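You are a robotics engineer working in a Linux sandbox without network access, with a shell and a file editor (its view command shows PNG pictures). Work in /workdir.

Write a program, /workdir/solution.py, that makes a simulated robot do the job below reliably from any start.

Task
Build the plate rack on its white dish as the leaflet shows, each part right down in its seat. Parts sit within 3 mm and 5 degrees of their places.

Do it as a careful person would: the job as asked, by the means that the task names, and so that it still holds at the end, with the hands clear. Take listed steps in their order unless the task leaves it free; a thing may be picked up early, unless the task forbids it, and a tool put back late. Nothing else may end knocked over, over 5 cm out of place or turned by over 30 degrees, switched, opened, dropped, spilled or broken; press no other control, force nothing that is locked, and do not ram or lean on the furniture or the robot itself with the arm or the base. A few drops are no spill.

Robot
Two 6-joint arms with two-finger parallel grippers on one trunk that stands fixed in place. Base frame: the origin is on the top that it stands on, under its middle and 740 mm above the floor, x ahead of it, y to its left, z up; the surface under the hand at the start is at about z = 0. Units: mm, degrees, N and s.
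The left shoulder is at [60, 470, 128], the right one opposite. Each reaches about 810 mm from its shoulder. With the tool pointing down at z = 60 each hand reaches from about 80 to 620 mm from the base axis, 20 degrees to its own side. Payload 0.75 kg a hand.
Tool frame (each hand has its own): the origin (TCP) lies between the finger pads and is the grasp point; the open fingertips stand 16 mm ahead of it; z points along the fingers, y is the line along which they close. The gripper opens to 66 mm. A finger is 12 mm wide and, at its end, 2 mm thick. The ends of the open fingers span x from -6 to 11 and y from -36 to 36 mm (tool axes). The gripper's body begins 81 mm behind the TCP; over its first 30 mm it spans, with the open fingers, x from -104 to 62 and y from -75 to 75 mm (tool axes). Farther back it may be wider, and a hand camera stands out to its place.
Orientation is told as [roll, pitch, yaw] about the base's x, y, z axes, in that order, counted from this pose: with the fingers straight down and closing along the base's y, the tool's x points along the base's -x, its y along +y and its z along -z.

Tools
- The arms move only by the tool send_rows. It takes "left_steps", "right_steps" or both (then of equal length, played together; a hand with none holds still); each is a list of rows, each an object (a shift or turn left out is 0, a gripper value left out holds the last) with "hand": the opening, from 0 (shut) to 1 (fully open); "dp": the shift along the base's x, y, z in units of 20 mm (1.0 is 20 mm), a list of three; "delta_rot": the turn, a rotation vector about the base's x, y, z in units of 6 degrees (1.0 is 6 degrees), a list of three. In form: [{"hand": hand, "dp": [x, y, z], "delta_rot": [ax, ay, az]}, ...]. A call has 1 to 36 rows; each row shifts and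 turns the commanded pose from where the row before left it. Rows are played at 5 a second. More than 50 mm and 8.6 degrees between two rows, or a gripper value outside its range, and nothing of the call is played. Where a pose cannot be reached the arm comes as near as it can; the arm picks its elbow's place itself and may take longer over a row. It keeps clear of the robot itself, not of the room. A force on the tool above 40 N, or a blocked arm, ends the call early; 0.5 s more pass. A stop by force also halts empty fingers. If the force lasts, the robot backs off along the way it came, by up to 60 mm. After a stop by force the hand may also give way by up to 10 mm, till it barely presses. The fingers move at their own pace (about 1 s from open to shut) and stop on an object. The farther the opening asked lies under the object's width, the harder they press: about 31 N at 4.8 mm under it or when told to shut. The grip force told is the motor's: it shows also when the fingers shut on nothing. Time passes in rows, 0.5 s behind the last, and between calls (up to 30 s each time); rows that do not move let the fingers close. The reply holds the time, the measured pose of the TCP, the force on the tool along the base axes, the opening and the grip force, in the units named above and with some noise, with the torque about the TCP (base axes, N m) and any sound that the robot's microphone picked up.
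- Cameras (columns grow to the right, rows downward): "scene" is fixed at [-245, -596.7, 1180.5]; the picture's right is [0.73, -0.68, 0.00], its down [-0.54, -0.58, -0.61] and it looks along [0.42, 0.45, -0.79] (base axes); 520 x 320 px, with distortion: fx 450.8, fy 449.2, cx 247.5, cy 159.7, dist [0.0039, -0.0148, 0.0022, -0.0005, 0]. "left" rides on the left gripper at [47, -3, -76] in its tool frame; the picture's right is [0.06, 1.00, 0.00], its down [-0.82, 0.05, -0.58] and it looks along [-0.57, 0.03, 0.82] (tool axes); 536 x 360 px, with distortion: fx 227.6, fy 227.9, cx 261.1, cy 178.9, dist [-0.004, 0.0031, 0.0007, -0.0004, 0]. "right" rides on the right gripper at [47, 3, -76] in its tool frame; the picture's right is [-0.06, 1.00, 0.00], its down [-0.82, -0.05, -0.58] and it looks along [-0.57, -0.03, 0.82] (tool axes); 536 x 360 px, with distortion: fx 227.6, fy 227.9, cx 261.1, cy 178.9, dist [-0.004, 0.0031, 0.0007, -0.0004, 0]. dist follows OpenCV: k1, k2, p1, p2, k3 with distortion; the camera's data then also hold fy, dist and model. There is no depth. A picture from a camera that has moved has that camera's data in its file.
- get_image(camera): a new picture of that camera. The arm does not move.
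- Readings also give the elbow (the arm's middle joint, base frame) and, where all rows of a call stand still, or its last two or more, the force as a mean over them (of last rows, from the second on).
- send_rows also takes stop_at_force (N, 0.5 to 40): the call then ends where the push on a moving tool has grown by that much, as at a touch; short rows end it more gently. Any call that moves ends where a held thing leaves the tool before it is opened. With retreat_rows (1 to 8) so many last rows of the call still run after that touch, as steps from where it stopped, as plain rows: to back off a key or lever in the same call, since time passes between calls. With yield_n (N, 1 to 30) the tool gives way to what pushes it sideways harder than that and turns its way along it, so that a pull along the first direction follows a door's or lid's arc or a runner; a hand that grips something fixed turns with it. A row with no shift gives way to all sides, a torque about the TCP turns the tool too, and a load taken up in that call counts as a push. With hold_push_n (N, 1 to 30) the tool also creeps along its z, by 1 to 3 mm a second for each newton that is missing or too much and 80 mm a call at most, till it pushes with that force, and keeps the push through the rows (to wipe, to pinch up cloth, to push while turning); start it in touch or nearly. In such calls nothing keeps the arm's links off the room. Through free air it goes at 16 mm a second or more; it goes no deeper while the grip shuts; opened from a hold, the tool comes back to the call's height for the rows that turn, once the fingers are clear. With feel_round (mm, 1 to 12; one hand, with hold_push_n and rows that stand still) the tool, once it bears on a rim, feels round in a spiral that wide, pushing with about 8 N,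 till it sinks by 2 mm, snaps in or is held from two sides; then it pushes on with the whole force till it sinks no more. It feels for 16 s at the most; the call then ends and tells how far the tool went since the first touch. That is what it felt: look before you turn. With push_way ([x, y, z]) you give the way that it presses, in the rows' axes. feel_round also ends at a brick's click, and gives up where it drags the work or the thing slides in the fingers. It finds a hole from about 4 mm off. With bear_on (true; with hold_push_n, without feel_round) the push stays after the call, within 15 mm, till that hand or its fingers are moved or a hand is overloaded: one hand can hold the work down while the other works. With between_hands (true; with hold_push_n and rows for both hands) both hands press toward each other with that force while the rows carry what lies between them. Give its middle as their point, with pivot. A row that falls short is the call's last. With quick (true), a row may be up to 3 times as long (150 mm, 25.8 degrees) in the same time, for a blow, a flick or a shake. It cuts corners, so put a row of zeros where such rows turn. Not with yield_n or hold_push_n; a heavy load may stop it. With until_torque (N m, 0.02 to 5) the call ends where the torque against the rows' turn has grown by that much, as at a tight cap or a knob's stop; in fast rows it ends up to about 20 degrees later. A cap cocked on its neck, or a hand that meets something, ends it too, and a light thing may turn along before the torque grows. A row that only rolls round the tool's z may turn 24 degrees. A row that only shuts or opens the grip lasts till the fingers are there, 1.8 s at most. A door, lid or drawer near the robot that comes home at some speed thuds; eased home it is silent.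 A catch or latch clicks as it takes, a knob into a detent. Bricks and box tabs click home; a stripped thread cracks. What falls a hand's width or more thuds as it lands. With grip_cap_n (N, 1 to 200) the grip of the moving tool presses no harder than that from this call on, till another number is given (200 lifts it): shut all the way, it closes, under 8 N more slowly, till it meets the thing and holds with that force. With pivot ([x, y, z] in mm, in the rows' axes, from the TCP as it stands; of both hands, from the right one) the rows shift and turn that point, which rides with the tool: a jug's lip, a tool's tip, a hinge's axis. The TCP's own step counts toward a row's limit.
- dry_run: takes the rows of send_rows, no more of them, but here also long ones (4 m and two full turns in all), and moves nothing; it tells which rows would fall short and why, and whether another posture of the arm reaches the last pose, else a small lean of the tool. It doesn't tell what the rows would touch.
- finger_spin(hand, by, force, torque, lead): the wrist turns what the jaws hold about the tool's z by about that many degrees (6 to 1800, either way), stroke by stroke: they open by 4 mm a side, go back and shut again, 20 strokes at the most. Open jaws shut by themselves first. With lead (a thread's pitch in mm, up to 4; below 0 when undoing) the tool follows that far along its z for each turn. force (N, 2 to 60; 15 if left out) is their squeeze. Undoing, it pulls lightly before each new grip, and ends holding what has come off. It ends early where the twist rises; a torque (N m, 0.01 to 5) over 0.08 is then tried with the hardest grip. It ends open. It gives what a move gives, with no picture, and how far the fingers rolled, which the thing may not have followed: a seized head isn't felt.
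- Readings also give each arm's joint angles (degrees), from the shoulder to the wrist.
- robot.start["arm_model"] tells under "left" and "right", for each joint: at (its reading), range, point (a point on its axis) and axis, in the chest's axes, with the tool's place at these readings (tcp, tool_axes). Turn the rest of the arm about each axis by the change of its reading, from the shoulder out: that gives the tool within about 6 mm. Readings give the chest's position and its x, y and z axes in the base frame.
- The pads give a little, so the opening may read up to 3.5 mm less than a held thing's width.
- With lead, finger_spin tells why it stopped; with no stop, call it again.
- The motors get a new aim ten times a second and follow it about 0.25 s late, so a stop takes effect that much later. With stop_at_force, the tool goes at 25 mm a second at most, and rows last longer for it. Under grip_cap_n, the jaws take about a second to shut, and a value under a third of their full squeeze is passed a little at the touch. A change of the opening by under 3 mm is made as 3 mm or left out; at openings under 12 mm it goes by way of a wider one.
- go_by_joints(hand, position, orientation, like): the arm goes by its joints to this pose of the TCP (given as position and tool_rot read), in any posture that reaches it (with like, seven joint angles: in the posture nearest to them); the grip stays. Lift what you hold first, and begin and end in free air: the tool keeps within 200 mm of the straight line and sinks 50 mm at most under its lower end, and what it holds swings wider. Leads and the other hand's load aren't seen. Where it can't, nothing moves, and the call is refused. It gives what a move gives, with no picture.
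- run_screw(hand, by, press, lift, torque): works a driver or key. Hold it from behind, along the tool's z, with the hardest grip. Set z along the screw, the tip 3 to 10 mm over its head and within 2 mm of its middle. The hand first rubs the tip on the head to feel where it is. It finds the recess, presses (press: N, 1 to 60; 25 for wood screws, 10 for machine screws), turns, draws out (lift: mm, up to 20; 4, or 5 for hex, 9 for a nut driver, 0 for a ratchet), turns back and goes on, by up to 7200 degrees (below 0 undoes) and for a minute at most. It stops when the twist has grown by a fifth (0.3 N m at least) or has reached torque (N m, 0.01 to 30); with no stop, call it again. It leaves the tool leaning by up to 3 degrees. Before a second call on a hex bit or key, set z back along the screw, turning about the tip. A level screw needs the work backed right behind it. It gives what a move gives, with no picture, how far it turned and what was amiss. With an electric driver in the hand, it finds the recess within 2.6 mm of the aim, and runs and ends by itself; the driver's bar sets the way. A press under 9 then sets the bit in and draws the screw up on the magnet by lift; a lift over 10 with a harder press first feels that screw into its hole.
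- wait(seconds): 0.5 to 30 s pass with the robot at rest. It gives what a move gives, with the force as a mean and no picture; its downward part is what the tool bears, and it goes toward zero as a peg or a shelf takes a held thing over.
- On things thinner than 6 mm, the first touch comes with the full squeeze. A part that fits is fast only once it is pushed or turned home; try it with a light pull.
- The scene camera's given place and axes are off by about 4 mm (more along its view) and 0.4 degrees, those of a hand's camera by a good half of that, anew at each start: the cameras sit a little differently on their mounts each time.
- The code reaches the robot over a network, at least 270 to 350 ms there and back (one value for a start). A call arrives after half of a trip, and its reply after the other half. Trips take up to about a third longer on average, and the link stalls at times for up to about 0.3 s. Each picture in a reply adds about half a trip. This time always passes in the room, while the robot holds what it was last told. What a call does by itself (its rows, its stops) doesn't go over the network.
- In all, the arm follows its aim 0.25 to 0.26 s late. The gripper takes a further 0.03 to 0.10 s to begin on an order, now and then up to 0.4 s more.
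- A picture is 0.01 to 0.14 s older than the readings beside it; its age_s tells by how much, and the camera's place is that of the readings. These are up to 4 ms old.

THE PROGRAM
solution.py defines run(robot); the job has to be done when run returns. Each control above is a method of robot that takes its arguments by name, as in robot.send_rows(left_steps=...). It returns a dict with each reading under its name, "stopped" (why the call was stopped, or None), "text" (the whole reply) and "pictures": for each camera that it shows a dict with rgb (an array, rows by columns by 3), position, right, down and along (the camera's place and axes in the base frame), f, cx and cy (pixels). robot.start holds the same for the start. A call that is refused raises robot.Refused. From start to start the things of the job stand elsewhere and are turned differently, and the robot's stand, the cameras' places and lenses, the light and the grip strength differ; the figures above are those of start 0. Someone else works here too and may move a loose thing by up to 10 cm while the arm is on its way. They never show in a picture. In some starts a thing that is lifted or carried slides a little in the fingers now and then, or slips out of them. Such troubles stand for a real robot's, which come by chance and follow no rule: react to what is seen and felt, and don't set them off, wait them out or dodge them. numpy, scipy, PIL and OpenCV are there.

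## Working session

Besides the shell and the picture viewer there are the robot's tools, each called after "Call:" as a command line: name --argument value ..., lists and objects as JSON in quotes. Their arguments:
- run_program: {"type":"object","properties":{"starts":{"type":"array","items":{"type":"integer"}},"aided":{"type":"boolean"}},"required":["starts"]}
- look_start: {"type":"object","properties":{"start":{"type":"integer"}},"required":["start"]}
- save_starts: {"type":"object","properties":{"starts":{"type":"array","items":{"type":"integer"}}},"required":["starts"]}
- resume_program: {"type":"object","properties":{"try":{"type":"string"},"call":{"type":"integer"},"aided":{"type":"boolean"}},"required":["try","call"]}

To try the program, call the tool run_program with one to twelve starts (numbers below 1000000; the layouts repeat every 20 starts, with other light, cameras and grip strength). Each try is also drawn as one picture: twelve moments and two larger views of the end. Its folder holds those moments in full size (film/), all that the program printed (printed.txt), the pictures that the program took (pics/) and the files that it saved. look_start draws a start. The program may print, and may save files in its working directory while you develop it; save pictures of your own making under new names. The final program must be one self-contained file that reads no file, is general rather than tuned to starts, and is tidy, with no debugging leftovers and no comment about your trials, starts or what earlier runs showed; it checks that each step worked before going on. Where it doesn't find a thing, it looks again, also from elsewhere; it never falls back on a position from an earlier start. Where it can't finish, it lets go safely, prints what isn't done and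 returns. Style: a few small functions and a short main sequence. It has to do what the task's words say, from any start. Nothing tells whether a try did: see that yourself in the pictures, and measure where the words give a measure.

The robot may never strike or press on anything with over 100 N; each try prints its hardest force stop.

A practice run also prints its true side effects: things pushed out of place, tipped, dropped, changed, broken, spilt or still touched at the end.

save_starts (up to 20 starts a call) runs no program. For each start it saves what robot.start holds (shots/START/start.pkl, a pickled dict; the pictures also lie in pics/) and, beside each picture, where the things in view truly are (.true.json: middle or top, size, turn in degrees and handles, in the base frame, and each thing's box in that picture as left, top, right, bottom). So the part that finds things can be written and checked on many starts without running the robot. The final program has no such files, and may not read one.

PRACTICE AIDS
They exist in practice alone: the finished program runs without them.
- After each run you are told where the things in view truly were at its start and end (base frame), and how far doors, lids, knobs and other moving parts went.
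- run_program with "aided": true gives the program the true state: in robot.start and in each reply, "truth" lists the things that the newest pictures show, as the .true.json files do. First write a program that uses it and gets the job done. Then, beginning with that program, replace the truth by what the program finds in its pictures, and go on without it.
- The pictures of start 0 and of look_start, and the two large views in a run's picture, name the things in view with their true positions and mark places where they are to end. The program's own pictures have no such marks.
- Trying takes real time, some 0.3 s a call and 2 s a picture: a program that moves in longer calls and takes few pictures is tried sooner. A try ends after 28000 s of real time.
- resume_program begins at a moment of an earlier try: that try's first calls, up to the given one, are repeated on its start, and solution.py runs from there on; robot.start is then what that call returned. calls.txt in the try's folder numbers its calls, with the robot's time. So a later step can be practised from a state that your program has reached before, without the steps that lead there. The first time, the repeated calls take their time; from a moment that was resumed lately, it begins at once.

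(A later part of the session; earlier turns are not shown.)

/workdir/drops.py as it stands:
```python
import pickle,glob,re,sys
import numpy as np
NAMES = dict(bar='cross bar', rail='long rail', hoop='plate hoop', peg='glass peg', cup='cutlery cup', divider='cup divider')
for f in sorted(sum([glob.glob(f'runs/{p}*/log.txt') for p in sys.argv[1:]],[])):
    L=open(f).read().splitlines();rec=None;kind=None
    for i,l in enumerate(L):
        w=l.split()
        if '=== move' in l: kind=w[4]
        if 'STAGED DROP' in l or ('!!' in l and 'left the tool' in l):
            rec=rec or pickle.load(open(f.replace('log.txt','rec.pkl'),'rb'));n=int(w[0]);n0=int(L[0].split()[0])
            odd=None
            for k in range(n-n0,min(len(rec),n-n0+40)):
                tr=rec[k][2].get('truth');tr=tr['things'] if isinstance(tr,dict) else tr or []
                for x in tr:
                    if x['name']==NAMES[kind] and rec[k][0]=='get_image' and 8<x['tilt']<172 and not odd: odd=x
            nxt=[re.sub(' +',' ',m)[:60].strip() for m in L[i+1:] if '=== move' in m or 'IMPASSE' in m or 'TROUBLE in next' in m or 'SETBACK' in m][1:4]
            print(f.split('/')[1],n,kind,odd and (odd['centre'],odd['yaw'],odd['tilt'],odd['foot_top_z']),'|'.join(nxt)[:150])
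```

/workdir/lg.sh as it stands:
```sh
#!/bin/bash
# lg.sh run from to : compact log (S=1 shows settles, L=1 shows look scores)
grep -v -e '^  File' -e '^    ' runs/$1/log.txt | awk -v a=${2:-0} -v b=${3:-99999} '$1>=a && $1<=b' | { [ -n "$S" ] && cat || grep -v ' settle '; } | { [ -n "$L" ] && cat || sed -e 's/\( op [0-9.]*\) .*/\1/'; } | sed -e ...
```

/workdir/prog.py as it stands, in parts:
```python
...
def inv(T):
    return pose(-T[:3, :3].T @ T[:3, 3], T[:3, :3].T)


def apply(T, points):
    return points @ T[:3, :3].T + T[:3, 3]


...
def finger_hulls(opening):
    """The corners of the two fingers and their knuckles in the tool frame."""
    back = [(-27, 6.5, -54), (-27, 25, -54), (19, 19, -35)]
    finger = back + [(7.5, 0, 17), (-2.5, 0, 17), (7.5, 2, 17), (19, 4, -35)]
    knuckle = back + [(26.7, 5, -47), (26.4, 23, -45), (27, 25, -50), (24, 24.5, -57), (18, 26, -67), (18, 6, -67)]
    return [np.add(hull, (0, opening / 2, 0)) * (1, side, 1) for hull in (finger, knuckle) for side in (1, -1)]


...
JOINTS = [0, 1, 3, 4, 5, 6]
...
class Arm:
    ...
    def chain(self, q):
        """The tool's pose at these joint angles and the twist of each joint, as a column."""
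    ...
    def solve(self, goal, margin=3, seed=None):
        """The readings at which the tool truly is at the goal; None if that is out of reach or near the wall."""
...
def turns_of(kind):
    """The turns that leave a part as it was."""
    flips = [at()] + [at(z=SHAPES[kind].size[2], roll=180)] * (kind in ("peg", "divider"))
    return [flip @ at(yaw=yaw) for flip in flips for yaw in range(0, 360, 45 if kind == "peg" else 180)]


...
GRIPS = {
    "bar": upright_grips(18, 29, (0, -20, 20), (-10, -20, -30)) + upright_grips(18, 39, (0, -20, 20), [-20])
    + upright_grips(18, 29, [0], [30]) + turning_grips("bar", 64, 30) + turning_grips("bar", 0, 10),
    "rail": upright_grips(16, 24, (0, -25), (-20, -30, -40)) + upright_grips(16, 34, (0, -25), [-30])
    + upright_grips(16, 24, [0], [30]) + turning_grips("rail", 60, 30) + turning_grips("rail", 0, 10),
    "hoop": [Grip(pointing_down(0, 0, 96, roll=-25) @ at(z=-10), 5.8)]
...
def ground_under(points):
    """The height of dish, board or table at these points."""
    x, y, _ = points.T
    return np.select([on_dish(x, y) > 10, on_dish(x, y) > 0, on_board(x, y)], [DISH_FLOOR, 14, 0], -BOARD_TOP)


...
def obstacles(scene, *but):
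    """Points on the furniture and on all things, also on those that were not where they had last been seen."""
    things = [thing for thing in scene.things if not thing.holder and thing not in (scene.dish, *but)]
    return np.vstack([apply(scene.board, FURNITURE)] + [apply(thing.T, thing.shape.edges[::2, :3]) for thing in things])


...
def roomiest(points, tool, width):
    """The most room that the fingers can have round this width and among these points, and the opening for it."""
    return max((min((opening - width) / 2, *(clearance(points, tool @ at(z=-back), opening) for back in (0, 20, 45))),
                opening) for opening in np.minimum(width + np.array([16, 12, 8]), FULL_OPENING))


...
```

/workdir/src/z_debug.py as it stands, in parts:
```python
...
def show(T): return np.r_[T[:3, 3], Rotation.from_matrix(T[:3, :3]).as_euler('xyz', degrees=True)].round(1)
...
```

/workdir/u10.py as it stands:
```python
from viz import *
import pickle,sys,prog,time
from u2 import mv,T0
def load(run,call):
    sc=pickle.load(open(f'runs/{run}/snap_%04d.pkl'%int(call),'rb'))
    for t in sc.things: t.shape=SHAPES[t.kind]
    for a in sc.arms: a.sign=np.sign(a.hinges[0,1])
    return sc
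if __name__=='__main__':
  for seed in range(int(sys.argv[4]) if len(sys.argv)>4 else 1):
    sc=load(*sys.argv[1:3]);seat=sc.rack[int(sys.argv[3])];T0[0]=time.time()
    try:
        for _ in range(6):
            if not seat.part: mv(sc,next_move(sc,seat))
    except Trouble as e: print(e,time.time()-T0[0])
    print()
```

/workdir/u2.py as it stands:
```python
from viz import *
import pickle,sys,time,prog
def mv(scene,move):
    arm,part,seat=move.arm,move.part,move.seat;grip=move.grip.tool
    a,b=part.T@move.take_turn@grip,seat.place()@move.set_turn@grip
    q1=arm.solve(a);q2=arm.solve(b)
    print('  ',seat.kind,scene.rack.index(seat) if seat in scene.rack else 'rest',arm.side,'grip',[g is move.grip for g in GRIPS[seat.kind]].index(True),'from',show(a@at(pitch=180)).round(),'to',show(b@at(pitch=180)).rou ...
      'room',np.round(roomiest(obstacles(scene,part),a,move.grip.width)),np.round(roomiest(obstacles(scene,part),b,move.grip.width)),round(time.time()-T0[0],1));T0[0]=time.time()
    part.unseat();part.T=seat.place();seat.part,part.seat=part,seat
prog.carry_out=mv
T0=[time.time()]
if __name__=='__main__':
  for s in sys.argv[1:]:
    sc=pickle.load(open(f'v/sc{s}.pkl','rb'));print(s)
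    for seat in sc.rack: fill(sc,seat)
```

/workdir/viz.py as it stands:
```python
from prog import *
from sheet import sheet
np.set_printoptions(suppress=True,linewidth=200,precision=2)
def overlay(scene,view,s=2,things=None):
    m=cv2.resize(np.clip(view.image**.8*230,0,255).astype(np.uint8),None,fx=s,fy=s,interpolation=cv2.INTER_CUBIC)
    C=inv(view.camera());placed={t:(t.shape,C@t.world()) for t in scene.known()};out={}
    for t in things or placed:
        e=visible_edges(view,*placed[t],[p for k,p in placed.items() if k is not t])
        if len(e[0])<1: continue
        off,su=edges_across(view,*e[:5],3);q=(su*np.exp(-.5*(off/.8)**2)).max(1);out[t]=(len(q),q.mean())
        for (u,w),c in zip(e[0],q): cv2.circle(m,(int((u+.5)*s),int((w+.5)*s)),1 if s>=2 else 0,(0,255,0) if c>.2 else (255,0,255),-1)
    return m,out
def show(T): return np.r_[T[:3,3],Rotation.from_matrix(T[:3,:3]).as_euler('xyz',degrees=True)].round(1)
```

```bash
cd /workdir && python drops.py 026 2>&1 | cut -c4-215; grep -B12 IndexError runs/026_start108/log.txt | grep -A1 solution.py | tail -4 | cut -c1-160
```

```text
_start101 245 hoop ([310.0, -131.0, 34.0], 90.0, 92, [29.0, 38.0]) 264 680 === move hoop 4 left grip 0|300 785 === move hoop 5 left grip 0|335 885 === move hoop 6 left grip 0
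_start101 524 peg None 545 1571 === move peg 10 left grip 0|579 1674 === move peg 13 right grip 0|593 1709 SETBACK the held thing left the tool
_start101 591 peg None 609 1748 === move peg 11 right grip 5|643 1845 === move peg 12 right grip 0|673 1909 === move peg 13 right grip 0
_start102 199 hoop ([311.0, -164.0, 33.0], 90.0, 100, [21.0, 45.0]) 216 548 === move hoop [ 283.6 -327.4 18.1 90. 0.1 -144.9] r|242 631 === move hoop 4 left grip 0|278 707 === move hoop 5 left grip 0
_start102 319 hoop ([307.0, 7.0, 118.0], -92.0, 25, [71.0, 165.0]) 338 846 === move hoop 6 right grip 0|347 902 SETBACK the right arm cannot reach that far|372 964 === move hoop 6 right grip 0
_start102 415 hoop ([297.0, 49.0, 51.0], -15.0, 90, [20.0, 82.0]) 417 1121 IMPASSE not set|417 1121 === move hoop 7 left grip 0|468 1222 === move hoop 8 left grip 0
_start103 38 bar None 56 162 === move bar 0 left grip 1|85 256 === move bar 1 left grip 0|116 323 === move rail 2 right grip 0
_start103 190 hoop ([484.0, 73.0, 19.0], 1.0, 90, [16.0, 22.0]) 208 521 === move hoop 6 right grip 242|222 591 SETBACK the hoop is held so that the hand has no ro|254 681 === move hoop [385.2 301.7 18.3 90. 0. 10
_start103 369 hoop ([325.0, 33.0, 52.0], -73.0, 56, [21.0, 82.0]) 387 993 === move hoop 6 left grip 0|419 1080 === move hoop 7 left grip 0|455 1167 === move hoop 8 left grip 185
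_start103 726 peg ([360.0, -127.0, 57.0], -14.0, 61, [24.0, 90.0]) 744 1944 === move peg 13 right grip 13|777 2050 === move peg 10 left grip 0|807 2126 === move peg 13 right grip 0
_start103 910 peg None 929 2398 === move peg 13 right grip 0|958 2475 === move cup 14 right grip 0|985 2526 === move divider 15 right grip 0
_start105 248 hoop ([372.0, 375.0, 35.0], -150.0, 90, [15.0, 55.0]) 266 642 === move hoop 5 left grip 6|301 744 SETBACK the hoop is 3.0 mm and 3.3 degrees off its|301 744 === move hoop 5 left grip 0
_start105 327 hoop ([308.0, 7.0, 116.0], -92.0, 24, [68.0, 165.0]) 346 844 === move hoop 6 right grip 0|355 892 SETBACK the right arm cannot reach that far|376 953 === move hoop 6 left grip 3
_start105 543 hoop ([262.0, 414.0, 26.0], 90.0, 104, [-4.0, 56.0]) 559 1422 === move hoop 8 left grip 132|592 1521 SETBACK the hoop is 1.9 mm and 1.9 degrees off its|592 1521 === move hoop 8 left grip 0
_start105 737 peg None 756 1927 === move peg 11 left grip 0|788 2022 === move peg 12 right grip 0|818 2086 === move peg 13 right grip 0
_start105 868 cup None 887 2282 === move cup 14 right grip 0|913 2369 === move divider 15 right grip 0
_start106 293 hoop ([310.0, 171.0, 72.0], -101.0, 75, [46.0, 98.0]) 311 706 === move hoop 8 left grip 56|344 811 SETBACK the hoop is 2.4 mm and 2.5 degrees off its|344 811 === move hoop 8 left grip 0
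_start106 373 hoop ([279.0, 355.0, 39.0], -180.0, 116, [15.0, 64.0]) 391 915 === move hoop [386.1 344.1 18.6 90. -0. 83.9] left|418 1003 === move hoop 9 left grip 132|436 1044 SETBACK the hoop is not seen where i
_start106 606 peg ([400.0, -380.0, 21.0], -6.0, 90, [15.0, 27.0]) 624 1566 === move peg 11 right grip 5|685 1714 === move peg 10 left grip 0|716 1784 === move peg 13 right grip 0
_start106 818 peg None 837 2047 === move peg 12 right grip 1|867 2135 === move peg 13 right grip 0|881 2166 SETBACK the held thing left the tool
_start106 879 peg ([283.0, -75.0, 64.0], -96.0, 45, [20.0, 108.0]) 897 2210 === move peg 13 right grip 5|929 2319 === move cup 14 right grip 0|931 2326 SETBACK the cup is not seen where it should be
_start109 40 bar None 58 173 === move bar 0 left grip 1|88 262 === move bar 1 left grip 0|102 296 SETBACK the held thing left the tool
_start109 100 bar None 118 332 === move bar 1 left grip 0|150 436 === move rail 2 right grip 0|192 558 === move rail 3 right grip 3
_start109 205 rail ([351.0, 40.0, 64.0], -90.0, 53, [47.0, 81.0]) 253 796 IMPASSE not found (practice limit)|253 796 === move peg 13 right grip 0|282 888 === move peg 10 left grip 0
_start109 325 peg None 343 1031 === move peg 11 right grip 5|374 1124 === move peg 12 right grip 0|402 1184 === move peg 13 right grip 0
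_start113 138 rail None 159 389 === move rail 3 left grip 0|209 526 SETBACK the rail is 4.1 mm and 1.4 degrees off its|209 526 === move rail 3 left grip 0
_start113 286 hoop ([322.0, 329.0, 35.0], -104.0, 70, [16.0, 55.0]) 305 761 === move hoop 5 left grip 125|343 878 === move hoop 6 left grip 0|377 949 === move hoop 7 left grip 0
_start113 484 peg None 502 1211 === move peg 13 right grip 0|531 1298 === move peg 10 left grip 0|565 1377 === move peg 13 right grip 0
_start113 691 cup None 709 1690 === move cup 14 right grip 0|736 1770 === move divider 15 right grip 0
_start116 71 bar ([430.0, 263.0, 25.0], 125.0, 90, [16.0, 34.0]) 89 234 === move bar [431. 307.4 25.3 90. -0. 88.7] left gri|116 318 === move bar [ 327. 60.3 111.1 -141.1 89.9 42.8] le|116 318 SETBACK the left ar
_start116 160 peg None 178 493 === move peg 12 right grip 0|208 581 === move peg 13 right grip 0|246 655 === move cup 14 right grip 0
_start117 287 hoop ([309.0, 220.0, 28.0], -90.0, 80, [16.0, 40.0]) 305 674 === move hoop [378.6 381.3 18.2 90. 0. 90.4] left g|332 762 === move hoop 8 left grip 0|367 840 === move hoop 9 left grip 185
_start117 382 hoop ([318.0, 81.0, 108.0], -112.0, 16, [53.0, 162.0]) 400 923 === move hoop 9 left grip 184|455 1058 SETBACK the hoop is 2.1 mm and 2.4 degrees off its|455 1058 === move hoop 9 left grip 1
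_start117 568 peg None 587 1353 === move peg 11 right grip 5|680 1538 SETBACK the peg does not go into its seat|777 1721 === move peg 11 right grip 5
_start117 1076 peg ([404.0, -374.0, 21.0], -3.0, 90, [14.0, 28.0]) 1095 2424 === move peg 12 right grip 0|1125 2502 === move peg 13 right grip 5|1139 2541 SETBACK the held thing left the tool
_start117 1137 peg ([407.0, -350.0, 21.0], 22.0, 90, [14.0, 28.0]) 1155 2578 === move peg [ 314.8 -201.5 19.4 90. -0. 88.4] rig|1182 2667 === move peg [ 364.4 -201.8 19.5 90. -0. 9.8] righ|1208 2736 === move peg 
_start118 204 hoop ([291.0, 285.0, 90.0], -90.0, 14, [42.0, 139.0]) 222 510 === move hoop 5 left grip 0|254 601 === move hoop 6 left grip 0|284 660 === move hoop 7 left grip 0
_start118 399 peg ([266.0, -162.0, 35.0], -13.0, 81, [20.0, 50.0]) 419 960 === move peg 13 right grip 6|448 1048 === move peg 10 left grip 0|480 1124 === move peg 13 right grip 0
_start118 493 peg ([380.0, -258.0, 21.0], -1.0, 90, [15.0, 28.0]) 511 1202 === move peg 13 right grip 0|539 1282 === move peg 11 left grip 0|570 1352 === move peg 12 right grip 0
_start118 670 divider ([317.0, -260.0, 40.0], -178.0, 90, [16.0, 65.0]) 689 1627 === move divider [ 300.7 -364.9 15.8 0. 0. -89.8]|701 1666 SETBACK the divider is not seen where it should be|727 1720 === move div
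```

```bash
cd /workdir && export OMP_NUM_THREADS=1 && cat > t21.py <<'EOF'
from u10 import *
import glob,warnings;warnings.simplefilter('ignore')
sc=load('026_start116',26);arm=sc.arms[0]
for run in ['026_start116','026_start108','022_start53','026_start102']:
    rec=pickle.load(open(f'runs/{run}/rec.pkl','rb'))
    for n,(name,kw,o) in enumerate(rec):
        if o.get('stopped') and 'blocked' in o['stopped']:
            q=np.radians(o['left_joint angles'])[JOINTS];T,_,h=arm.chain(q)
            print(run,n+1,o['stopped'][38:75],np.degrees(q).round(),'tool',T[:3,3].round(),'hinges',np.array(h)[[1,2,3]].round().tolist(),o['left_elbow'])
EOF
python t21.py; W=200 ./lg.sh 026_start116 89 116 | grep -e TROUBLE -e '===' -e 'look' | cut -c1-130 | tail -12;  W=150 ./lg.sh 026_start105 592 640 | grep -e TROUBLE -e '===' -e '!!' -e check| head -8; ls runs/026_start105/snap_06* runs/026_start101/snap_04* runs/026_start116/snap_01*
```

```text
026_start116 147 was blocked (upper arm on something o [ 58. -22. 132. -66.  48. -92.] tool [349. 266. 221.] hinges [[60.0, 470.0, 128.0], [29.0, 519.0, 428.0], [129.0, 361.0, 359.0]] [28.8, 518.9, 428.1]
026_start108 2054 was blocked (upper arm on something o [  26.  -36.  144.    7.   74. -106.] tool [187. 384. 115.] hinges [[60.0, 470.0, 128.0], [-53.0, 525.0, 407.0], [118.0, 442.0, 344.0]] [-53.0, 525.1, 406.9]
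026_start108 2176  was blocked (upper arm on something  [  88.  -21.  109.    1.   97. -108.] tool [ 65. 243. 240.] hinges [[60.0, 470.0, 128.0], [58.0, 523.0, 429.0], [66.0, 323.0, 435.0]] [57.9, 523.0, 429.0]
022_start53 439 was blocked (upper arm on something o [ 30. -31. 112.   1. 111.  34.] tool [191. 391. 268.] hinges [[60.0, 470.0, 128.0], [-28.0, 521.0, 416.0], [143.0, 422.0, 448.0]] [-28.1, 521.0, 416.8]
022_start53 506  was blocked (upper arm on something  [ 32. -29. 111.   1. 109.  31.] tool [199. 377. 265.] hinges [[60.0, 470.0, 128.0], [-18.0, 520.0, 420.0], [149.0, 413.0, 448.0]] [-18.1, 519.9, 420.0]
022_start53 563  was blocked (upper arm on something  [ 31. -30. 111.   2. 111.  35.] tool [193. 383. 269.] hinges [[60.0, 470.0, 128.0], [-23.0, 521.0, 418.0], [146.0, 418.0, 449.0]] [-22.9, 519.8, 418.1]
026_start102 523  was blocked (hand on something outsi [ -14.  -16.   94.   -6.  114. -123.] tool [275. 543. 300.] hinges [[60.0, 470.0, 128.0], [35.0, 464.0, 433.0], [225.0, 510.0, 474.0]] [35.1, 464.0, 432.9]
103 294 look l [450.3 303 121.9 -180 -10.1 88.7] op 39.4  bar held [4.2 -19.4 11.8 -89.6 -10.1 0.1] dish: [123.1 311 95.7 90.4 -0.
105 298 look l [449.7 302.5 50.4 179.4 -10.4 88.5] op 39.4  bar held [4.3 -19.4 11.7 -89.3 -10 0 ] dish: [122.7 310.7 24.1 90 -0.4
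107 301 look l [448.9 302.7 43.7 179.5 -10.3 88.6] op 39.4  bar held [4.2 -19.4 11.6 -89.2 -10 0 ] dish: [121.9 310.8 17.5 90.3 -0
112 310 look l [450.4 302.7 35.9 179 -10.3 88.8] op 39.4  bar held [4.2 -19.4 11.7 -89.1 -10.6 0 ] dish: [123.5 310.7 9.5 89.9 0.3
116 318 look l [449.9 292.8 85.9 178.8 -10.2 88.7] op 65.9  bar [431.4 308.3 24.8 90.1 0.1 88.6] dish: [123.3 309.7 9.4 90 0 88.6]
116 318 === move bar [327 60.3 111.1 -141.1 89.9 42.8] left grip 16
116 318 TROUBLE in approach the left arm cannot reach that place
116 318 === move bar [316.5 116.4 111.1 -148.4 89.9 42.8] left grip 16
116 318 TROUBLE in approach the left arm cannot reach that place
116 318 === move bar [297.4 5.8 111 -115.5 89.9 42.8] left grip 16
116 318 TROUBLE in approach the left arm cannot reach that place
116 318 === move bar [403.8 230.7 111.2 -39.5 89.9 42.8] left grip 17
592 1521 check hoop 1.9 0.8 1 lean 1.9
592 1521 === move hoop 8 left grip 0
607 1551 check hoop 0.9 0.1 1 lean 0.2
607 1551 === move hoop [420.1 294 18.3 90 0 154.8] left grip 97
635 1621 TROUBLE in next_move no arm can bring a hoop to its seat
635 1621 TROUBLE in next_move no arm can bring a hoop to its seat
635 1621 TROUBLE in next_move no arm can bring a hoop to its seat
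635 1621 TROUBLE in next_move no arm can bring a hoop to its seat
runs/026_start101/snap_0433.pkl
runs/026_start101/snap_0446.pkl
runs/026_start101/snap_0458.pkl
runs/026_start101/snap_0470.pkl
runs/026_start101/snap_0482.pkl
runs/026_start105/snap_0607.pkl
runs/026_start105/snap_0635.pkl
runs/026_start105/snap_0664.pkl
runs/026_start105/snap_0696.pkl
runs/026_start116/snap_0116.pkl
runs/026_start116/snap_0146.pkl
runs/026_start116/snap_0147.pkl
```

```bash
cd /workdir && export OMP_NUM_THREADS=1 && cat > t22.py <<'EOF'
from u10 import *
import warnings;warnings.simplefilter('ignore')
from collections import Counter
for run,n in (('026_start105',635),('026_start101',482),('026_start101',433)):
    sc=load(run,n)
    for part in sc.things:
        if part.kind=='hoop' and part.seat not in sc.rack+sc.stands:
            print(run,part.lost,show(inv(sc.board)@part.T),'mid',apply(part.T,np.array([0,0,50])).round());C=Counter();pts=obstacles(sc,part)
            for rank,grip in enumerate(GRIPS['hoop']):
              for arm in sc.arms:
                for turn in turns_of('hoop'):
                    tool=part.T@turn@grip.tool
                    if tool[2,2]>-.42: continue
                    f=apply(inv(sc.board)@tool,np.vstack(finger_hulls(grip.width+8)));g=min(f[:,2]-ground_under(f))
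                    C['floor%d'%min(0,round(g)) if -7<g<-3.5 else 'floor' if g<=-7 else 'reach' if arm.solve(tool) is None else 'room' if roomiest(pts,tool,grip.width)[0]<1.5 else 'ok']+=1
            print(dict(C))
EOF
python t22.py;  W=150 ./lg.sh 026_start102 505 523 | grep -v guess | head -30 | tail -9; python - <<'EOF'
import pickle,numpy as np
rec=pickle.load(open('/workdir/runs/026_start102/rec.pkl','rb'))
print(rec[-2][2]['left_position'],rec[-2][2]['left_joint angles'] if 'left_joint angles' in rec[-2][2] else '')
for r in rec[-4:]:
    if r[0]=='send_rows':
        rows=r[1].get('left_steps',[]);print(len(rows),(np.cumsum([x.get('dp',[0,0,0]) for x in rows],0)*20)[::4].round().tolist(),r[2]['left_position'],r[2]['left_joint angles'])
EOF
```

```text
026_start105 False [114.9 299.6   1.5  92.3   0.2 156.5] mid [441. 339.  16.]
{'floor': 336, 'floor-6': 16, 'floor-7': 10, 'floor-5': 8, 'floor-4': 10}
026_start101 False [ -304.9     0.2 -1016.     -0.     -0.      0.1] mid [   0.    0. -950.]
{'floor': 360}
026_start101 True [   0.9 -185.4   13.6  -89.5   -3.2   -3. ] mid [ 308. -136.   30.]
{'room': 160, 'reach': 138, 'floor-4': 22, 'floor-5': 26, 'ok': 10, 'floor-6': 20, 'floor-7': 16, 'floor': 18}
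523 1388 > approach
523 1388 travel room -1 height 392 0
523 1388 TROUBLE in approach there is no free way for the left arm
523 1388 SETBACK there is no free way for the left arm
523 1388 > next_move
523 1388 === move hoop 9 left grip 0
523 1388 > approach
523 1388 travel room -1 height 392 0
523 1388 TROUBLE in approach there is no free way for the left armTraceback (most recent call last):
  File "<stdin>", line 3, in <module>
KeyError: 'left_position'
```

```bash
cd /workdir && wc -l src/* && cat src/d_arm.py src/f_moves.py
```

```text
  101 src/a_geometry.py
  178 src/b_shapes.py
  371 src/c_vision.py
  201 src/d_arm.py
  121 src/da_seats.py
  275 src/e_scene.py
  155 src/f_moves.py
  378 src/g_skills.py
  105 src/z_debug.py
 1885 total
# ---------------------------------------------------------------- arms

JOINTS = [0, 1, 3, 4, 5, 6]
FULL_OPENING, EMPTY = 66.0, 0.5
PADS = at(z=10)
BASE, OFFSET, SAG, GAIN, DRIFT, MOUNT = range(6)
ARM_DOUBT = np.array([[6, 6, 4, *np.radians([1.0, 1.0, 1.5])],
                      np.radians([2.5] * 6),
                      np.radians([0, 0.4, 0.6, 0.8, 0.8, 0]),
                      [0.01] * 6,
                      [0.8, 0.8, 0.8, *np.radians([0.2] * 3)],
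                      [2, 2, 2, *np.radians([0.3] * 3)]])
DEAD_BAND = np.radians([0.16, 0.28, 0.45, 0.13, 0.2, 0.13])
DEAD_BAND_PER_LOAD, GIVE_PER_LOAD = np.radians([[0, 0.07, 0, 0, 0, 0], [0, 0.14, 0.09, 0.8, 0, 0]])


def eased(count):
    """Fractions of a way that starts and ends gently."""
    return (1 - np.cos(np.arange(1, count + 1) * np.pi / count)) / 2


class Arm:
    """One arm: its readings, a model of where its tool truly is, and moves that allow for joint friction."""

    def __init__(self, robot, side, slot):
        start, self.robot, self.side, self.slot = robot.start, robot, side, slot
        model, chest = start["arm_model"][side], framed(start["chest position"], start["chest axes"])
        self.zero, self.limits = (np.radians(model[key])[JOINTS] for key in ("at", "range"))
        self.hinges = apply(chest, np.array(model["point"])[JOINTS])
        self.axes = unit(np.array(model["axis"])[JOINTS] @ chest[:3, :3].T)
        self.home = chest @ framed(model["tcp"], model["tool_axes"])
        self.error, self.load, self.sign = np.zeros((6, 6)), 0.0, np.sign(self.hinges[0, 1])
        self.move, self.held, self.origin = None, None, None
        self.read(start)
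        self.way, self.last_seen_from = np.zeros(6), self.chain(self.q)[0]
        self.command = self.aim(self.q)
        self.camera_place = inv(self.last_seen_from) @ self.camera_of(start["pictures"][side])
        self.white = white_of(start["pictures"][side]["rgb"])

    @staticmethod
    def camera_of(picture):
        return framed(picture["position"], [picture[axis] for axis in ("right", "down", "along")])

    def read(self, reply):
        told = pointing_down(*reply[self.side + "_position"], *reply[self.side + "_tool_rot"])
        self.q = self.invert(self.chain, told, np.radians(reply[self.side + "_joint angles"])[JOINTS])[0]
        self.opening, self.push = reply[self.side + "_opening"], reply[self.side + "_ft_force"][2]

    def chain(self, q):
        """The tool's pose at these joint angles and the twist of each joint, as a column."""
        T, axes, hinges = np.eye(4), [], []
        for axis, hinge, angle in zip(self.axes, self.hinges, q - self.zero):
            axes.append(T[:3, :3] @ axis)
            hinges.append(apply(T, hinge))
            turn = cv2.Rodrigues(axis * angle)[0]
            T = T @ pose(hinge - turn @ hinge, turn)
        return T @ self.home, np.c_[np.cross(hinges, axes), axes].T, hinges

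    def weight_torques(self, q):
        """What the links' weight and the load put on each joint, in N m."""
        T, twists, hinges = self.chain(q)
        masses = [(0.8, (hinges[1] + hinges[2]) / 2, 2), (0.8, (hinges[2] + hinges[4]) / 2, 3),
                  (0.9, apply(T, -110 * AXES[2]), 6), (self.load, T[:3, 3], 6)]
        return sum(-9.81e-3 * kg * (twists[2] + twists[3] * y - twists[4] * x) * (np.arange(6) < joints)
                   for kg, (x, y, _), joints in masses)

    def true_chain(self, q):
        """Like chain, with the arm's errors as far as they are known."""
        error, foot = self.error, pose(self.hinges[0])
        T, twists, hinges = self.chain(q + error[OFFSET] + error[SAG] * self.weight_torques(q)
                                       + error[GAIN] * (q - self.zero))
        stand = foot @ pose_of(error[BASE]) @ inv(foot)
        return stand @ T @ pose_of(error[DRIFT]), adjoint(stand) @ twists, apply(stand, np.array(hinges))

    def tool(self, q=None):
        return self.true_chain(self.q if q is None else q)[0]

    def mount(self):
        return self.camera_place @ pose_of(self.error[MOUNT])

    def twists(self, q, size, camera=False):
        """How the tool, or its camera, moves with each number of the filter's state."""
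        T, joints, _ = self.true_chain(q)
        matrix = np.zeros((6, size))
        matrix[:, self.slot] = np.hstack([adjoint(pose(self.hinges[0])), joints, joints * self.weight_torques(q),
                                          joints * (q - self.zero), adjoint(T), adjoint(T @ self.mount()) * camera])
        return matrix

    def correct(self, change):
        self.error += change.reshape(6, 6)

    @staticmethod
    def invert(chain, goal, q):
        """Joint angles near q that bring the tool to the goal, and whether they get it there."""
        weight = np.array([1, 1, 1, 200, 200, 200])
        for _ in range(25):
            T, twists = chain(q)[:2]
            miss = step_between(T, goal) * weight
            if np.linalg.norm(miss) < 0.01:
                return q, True
            slope = adjoint(pose(-T[:3, 3])) @ twists * weight[:, None]
            step = np.linalg.solve(slope.T @ slope + 4 * np.eye(6), slope.T @ miss)
            q = (q + step * min(1, 0.5 / np.abs(step).max()) + np.pi) % (2 * np.pi) - np.pi
        return q, False

    def solve(self, goal, margin=3, seed=None):
        """The readings at which the tool truly is at the goal; None if that is out of reach or near the wall."""
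        if seed is None:
            x, y, _ = apply(goal, -200 * AXES[2]) - self.hinges[1]
            seed = np.array([-np.arctan2(y, x), 0.2, 1.3, 0, 1.5, 0])
            seed[5] = np.arctan2(*(inv(goal) @ self.chain(seed)[0])[1::-1, 0])
        q, there = self.invert(self.true_chain, goal, seed)
        room = np.minimum(q - self.limits[:, 0], self.limits[:, 1] - q) - np.radians([0, 0, 22, 0, 0, 0])
        off_the_wall = self.true_chain(q)[2][:, 1].max() < WALL - 55
        return q if there and off_the_wall and np.degrees(room.min()) > margin else None

    def picture(self):
        picture = self.robot.get_image(camera=self.side)["pictures"][self.side]
        self.q = self.invert(self.chain, self.camera_of(picture) @ inv(self.camera_place), self.q)[0]
        return View(picture, self)

    def send(self, rows, **options):
        """Plays rows; tells why the robot stopped them, if it did, which puts its command where the tool is."""
        for first in range(0, len(rows), 36):
            reply = self.robot.send_rows(**{self.side + "_steps": rows[first:first + 36]}, **options)
            self.read(reply)
            if options: LOG('send', options, [l for l in reply['text'].splitlines() if 'went' in l], reply[self.side+'_ft_force'])
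            if reply["stopped"]:
                self.command, self.way = self.chain(self.q)[0], np.zeros(6)
                return reply["stopped"]
        return None

    def aim(self, q):
        """The pose to command for these readings, allowing for the arm's sag and each joint's friction."""
        load = self.weight_torques(q)
        return self.chain(q - GIVE_PER_LOAD * load + self.way * (DEAD_BAND + DEAD_BAND_PER_LOAD * abs(load)))[0]

    def follow(self, path):
        """Plays joint readings, one a row; a share of what the tool misses the last by is allowed for from now on."""
        rows = []
        for before, q in zip([self.q] + path, path):
            self.way = np.clip(self.way + np.clip((q - before) / np.radians(0.04), -0.6, 0.6), -1, 1)
            last, self.command = self.command, self.aim(q)
            step = step_between(last, self.command) / np.repeat([20, np.radians(6)], 3)
            count = int(max(np.linalg.norm(step[:3]) / 2.4, np.linalg.norm(step[3:]) / 1.4)) + 1
            rows += [{"dp": (step[:3] / count).tolist(), "delta_rot": (step[3:] / count).tolist()}] * count
        stopped = self.send(rows)
        if stopped:
            raise Trouble(f"the {self.side} arm was stopped: {stopped}")
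        miss = step_between(self.chain(path[-1])[0], self.chain(self.q)[0])
        self.command = stepped(self.command, 0.6 * miss / max(1, np.linalg.norm(miss[:3]) / 5))

    def slide(self, goal, speed=8.0):
        """Moves the tool straight to the goal, at so many mm a row."""
        start, q, path = self.tool(), self.q, []
        step = step_between(start, goal)
        for part in eased(int(max(np.linalg.norm(step[:3]), 200 * np.linalg.norm(step[3:])) / speed) + 5):
            q, there = self.invert(self.true_chain, stepped(start, part * step), q)
            if not there:
                raise Trouble(f"the {self.side} arm cannot reach that far")
            path.append(q)
        self.follow(path)

    def settle(self, goal, points=np.zeros(3), within=1.0):
        """Slides again and again until these points of the tool frame are where the goal puts them."""
        for tries in range(7):
            miss = np.linalg.norm((apply(self.tool(), points) - apply(goal, points)) * (1, 1, 0.5), axis=-1).max()
            LOG('  settle', (apply(self.tool(), points) - apply(goal, points)).ravel())
            if miss < within + 0.1 * tries ** 2:
                return
            self.slide(goal)
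        raise Trouble(f"the {self.side} arm stays {miss:.1f} mm off its aim")

    def sink_to(self, goal, points):
        """Like settle, but the tool doesn't go back up, since it would then swerve on its further way down."""
        for tries in range(6):
            self.slide(raised(goal, min(0, self.tool()[2, 3] - goal[2, 3] - 0.3)))
            miss = apply(self.tool(), points) - apply(goal, points)
            LOG('  sink', miss.ravel())
            if np.linalg.norm(miss[:, :2], axis=1).max() < 0.9 + 0.15 * tries or miss[:, 2].min() < -3:
                return

    def feel_down(self):
        """Has the robot feel round for a hole under what it holds and press it in."""
        if not self.send([{}] * 5, hold_push_n=9, push_way=[0, 0, -1], feel_round=2.5):
            self.touch_down(35, 1.4, 2)

    def touch_down(self, depth, step, force):
        """Goes down by this depth at the most, so many mm a row, till it meets this force."""
        rows = [{"dp": [0, 0, -step / 20]}] * round(depth / step)
        self.command = raised(self.command, -step * len(rows))
        self.send(rows, stop_at_force=force)

    def set_opening(self, opening):
        if abs(opening - self.opening) > 1:
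            self.send([{"hand": opening / FULL_OPENING}] * 2)

    def close(self):
        self.send([{"hand": 0.0}] * 3)


# ---------------------------------------------------------------- moving about and looking

PARKED = (240, 440, 280, 0, 10, 0)
LOOKOUTS = [(300, 100, 220, 0, 20, 0), (280, 320, 240, 0, 18, 0), (470, 320, 220, 0, 20, 0),
            (470, 160, 175, 0, 0, -90), (470, 400, 220, 0, 10, -90), (290, 420, 230, 0, 15, -90)]
RACK_LOOKOUTS = [(300, 100, 220, 0, 20, 0), (270, 10, 220, 0, 15, 0)]


def obstacles(scene, *but):
    """Points on the furniture and on all things, also on those that were not where they had last been seen."""
    things = [thing for thing in scene.things if not thing.holder and thing not in (scene.dish, *but)]
    return np.vstack([apply(scene.board, FURNITURE)] + [apply(thing.T, thing.shape.edges[::2, :3]) for thing in things])


def joint_path(arm, *stops):
    """Readings from each stop to the next, one a row, at an easy pace."""
    path = []
    for a, b in zip(stops, stops[1:]):
        step = step_between(arm.chain(a)[0], arm.chain(b)[0])
        rows = max(np.linalg.norm(step[:3]) / 24, np.degrees(np.linalg.norm(step[3:])) / 5,
                   np.degrees(np.abs(b - a).max()) / 5)
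        path += [a + part * (b - a) for part in eased(int(rows) + 3)] if rows > 0.05 else [b]
    return path


def lifted(arm, q, height):
    """The readings for the tool straight above where it is at q: at this height, or as near as the arm can go."""
    T = arm.tool(q)
    solutions = (arm.solve(raised(T, lift), 0, q) for lift in np.arange(height - T[2, 3], 0, -15))
    return next((higher for higher in solutions if higher is not None), q)


def travel(scene, arm, goal, lowest=0):
    """Goes up, across and down to the goal, only as high as is needed to stay clear of everything."""
    end, points, best = arm.solve(goal, margin=0), obstacles(scene), (-1, [])
    if end is None:
        raise Trouble(f"the {arm.side} arm cannot reach that place")
    for height in np.arange(max(lowest, min(arm.tool()[2, 3], goal[2, 3])), 400, 20):
        stops = [lifted(arm, arm.q, height), lifted(arm, end, height)]
        if arm.tool(sum(stops) / 2)[2, 3] < height - 30:
            stops.insert(1, lifted(arm, sum(stops) / 2, height))
        room = min(clearance(points, arm.tool(q), arm.opening, arm.held) for q in joint_path(arm, *stops))
        if room > best[0] + 1:
            best = (room, stops)
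        if room > 20:
            break
    LOG('  travel room', round(best[0]), 'height', round(height), len(best[1]))
    if best[0] < 4:
        raise Trouble(f"there is no free way for the {arm.side} arm")
    arm.follow(joint_path(arm, arm.q, *best[1], end))


def on_side(arm, x, y, z, roll, pitch, yaw):
    """A tool pose that is given for the left arm, mirrored for the right one."""
    return pointing_down(x, arm.sign * y, z, arm.sign * roll, pitch, arm.sign * yaw)


def park(scene, arm):
    goal = on_side(arm, *PARKED)
    if np.linalg.norm(arm.tool()[:3, 3] - goal[:3, 3]) > 60:
        travel(scene, arm, goal, 200)


def make_way(scene, arm):
    """Gets the other arm out of this one's way."""
    for other in scene.arms:
        if other is not arm:
            park(scene, other)


def lookouts(arms, places):
    return [(arm, on_side(arm, *place)) for arm in arms for place in places]


def glance(scene, arm):
    view = arm.picture()
    scene.observe(view, scene.known())
    view.taken_from = view.camera()
    return view


def views_from(scene, spots):
    """Takes in a picture from each of these (arm, tool pose) that is free and within reach."""
    views = []
    for arm, goal in spots:
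        if arm.solve(goal, margin=0) is not None and clearance(obstacles(scene), goal, FULL_OPENING) > 20:
            try:
                make_way(scene, arm)
                travel(scene, arm, goal, 190)
                views.append(glance(scene, arm))
            except Trouble as trouble:
                print(f"A view is left out: {trouble}.")
    return views


def attitudes_of(kind):
    """The ways in which a thing may rest on the board or the table, the usual one first."""
    return [raised(resting(kind, *lie), z) for lie in LIES.get(kind, []) for z in (BOARD_TOP, 0)] or [at(z=BOARD_TOP)]


def spots_round(arms, T):
    """Yields spots that look at a place from all round, each with the nearest arm that reaches it."""
    for yaw in (-130, -65, 0, 65, 130):
        goal = at(*T[:2, 3], 200, yaw=yaw) @ pointing_down(-70)
        able = [arm for arm in arms if arm.solve(goal) is not None]
        yield from [(arm, goal) for arm in sorted(able, key=lambda arm: -arm.sign * T[1, 3])[:1]]


def find(scene, thing, arms):
    """Searches for a thing round its last place, then from the lookouts, the nearest first."""
    spots = sorted(lookouts(arms, LOOKOUTS), key=lambda spot: np.linalg.norm((spot[1] - thing.T)[:2, 3]))
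    spots = (list(spots_round(arms, thing.T)) + spots) * 3
    spots = [(arm, at(*RANDOM.uniform(-20, 20, 2)) @ goal) for arm, goal in spots]
    places = [T for T in [thing.T] + [seat.place() for seat in scene.seats(thing.kind) if not seat.part] if T[2, 3] > -20]
    near = [glance(scene, arm) for arm in arms]
    for done in range(0, len(spots), 5):
        if scene.detect(thing, near + views_from(scene, spots[done:done + 5]), attitudes_of(thing.kind), places):
            return
    raise Impasse(f"the {thing.kind} is not found")


def survey(scene):
    """Finds the dish with each arm, then the stands with their parts, then the loose parts."""
    views = views_from(scene, lookouts(scene.arms, LOOKOUTS))
    for arm in scene.arms:
        if not scene.detect(scene.dish, [view for view in views if view.arm is arm], attitudes_of("dish")):
            find(scene, scene.dish, [arm])
    scene.board = scene.dish.T
    for thing in scene.things:
        usual, *others = attitudes_of(thing.kind)
        if thing.lost and not (scene.detect(thing, views, [usual]) or scene.detect(thing, views, others)):
            find(scene, thing, scene.arms)
    for view in views:
        scene.observe(view, [seat.part for seat in scene.stands])


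def look(scene, arm, part, shift):
    """Takes in a picture, which has to show a part that may have shifted by about this much, or else its seat."""
    if part.holder and arm.opening < EMPTY:
        raise Trouble(f"the {part.kind} has left the fingers")
    view = arm.picture()
    if part.holder:
        scene.follow_slip(view, part)
    scene.loosen(part, shift)
    scene.observe(view, scene.known())
    if not any(thing.matched for thing in [part] + (part.seat.bearers() if part.seat else [])):
        scene.loosen(part, 5)
        if not scene.update(view, [part], 1.2 * GOOD_MATCH):
            if part.seat:
                scene.lose_if_gone(part.seat.fixture())
            if not part.holder:
                part.lose()
            raise Trouble(f"the {part.kind} is not seen where it should be")
```

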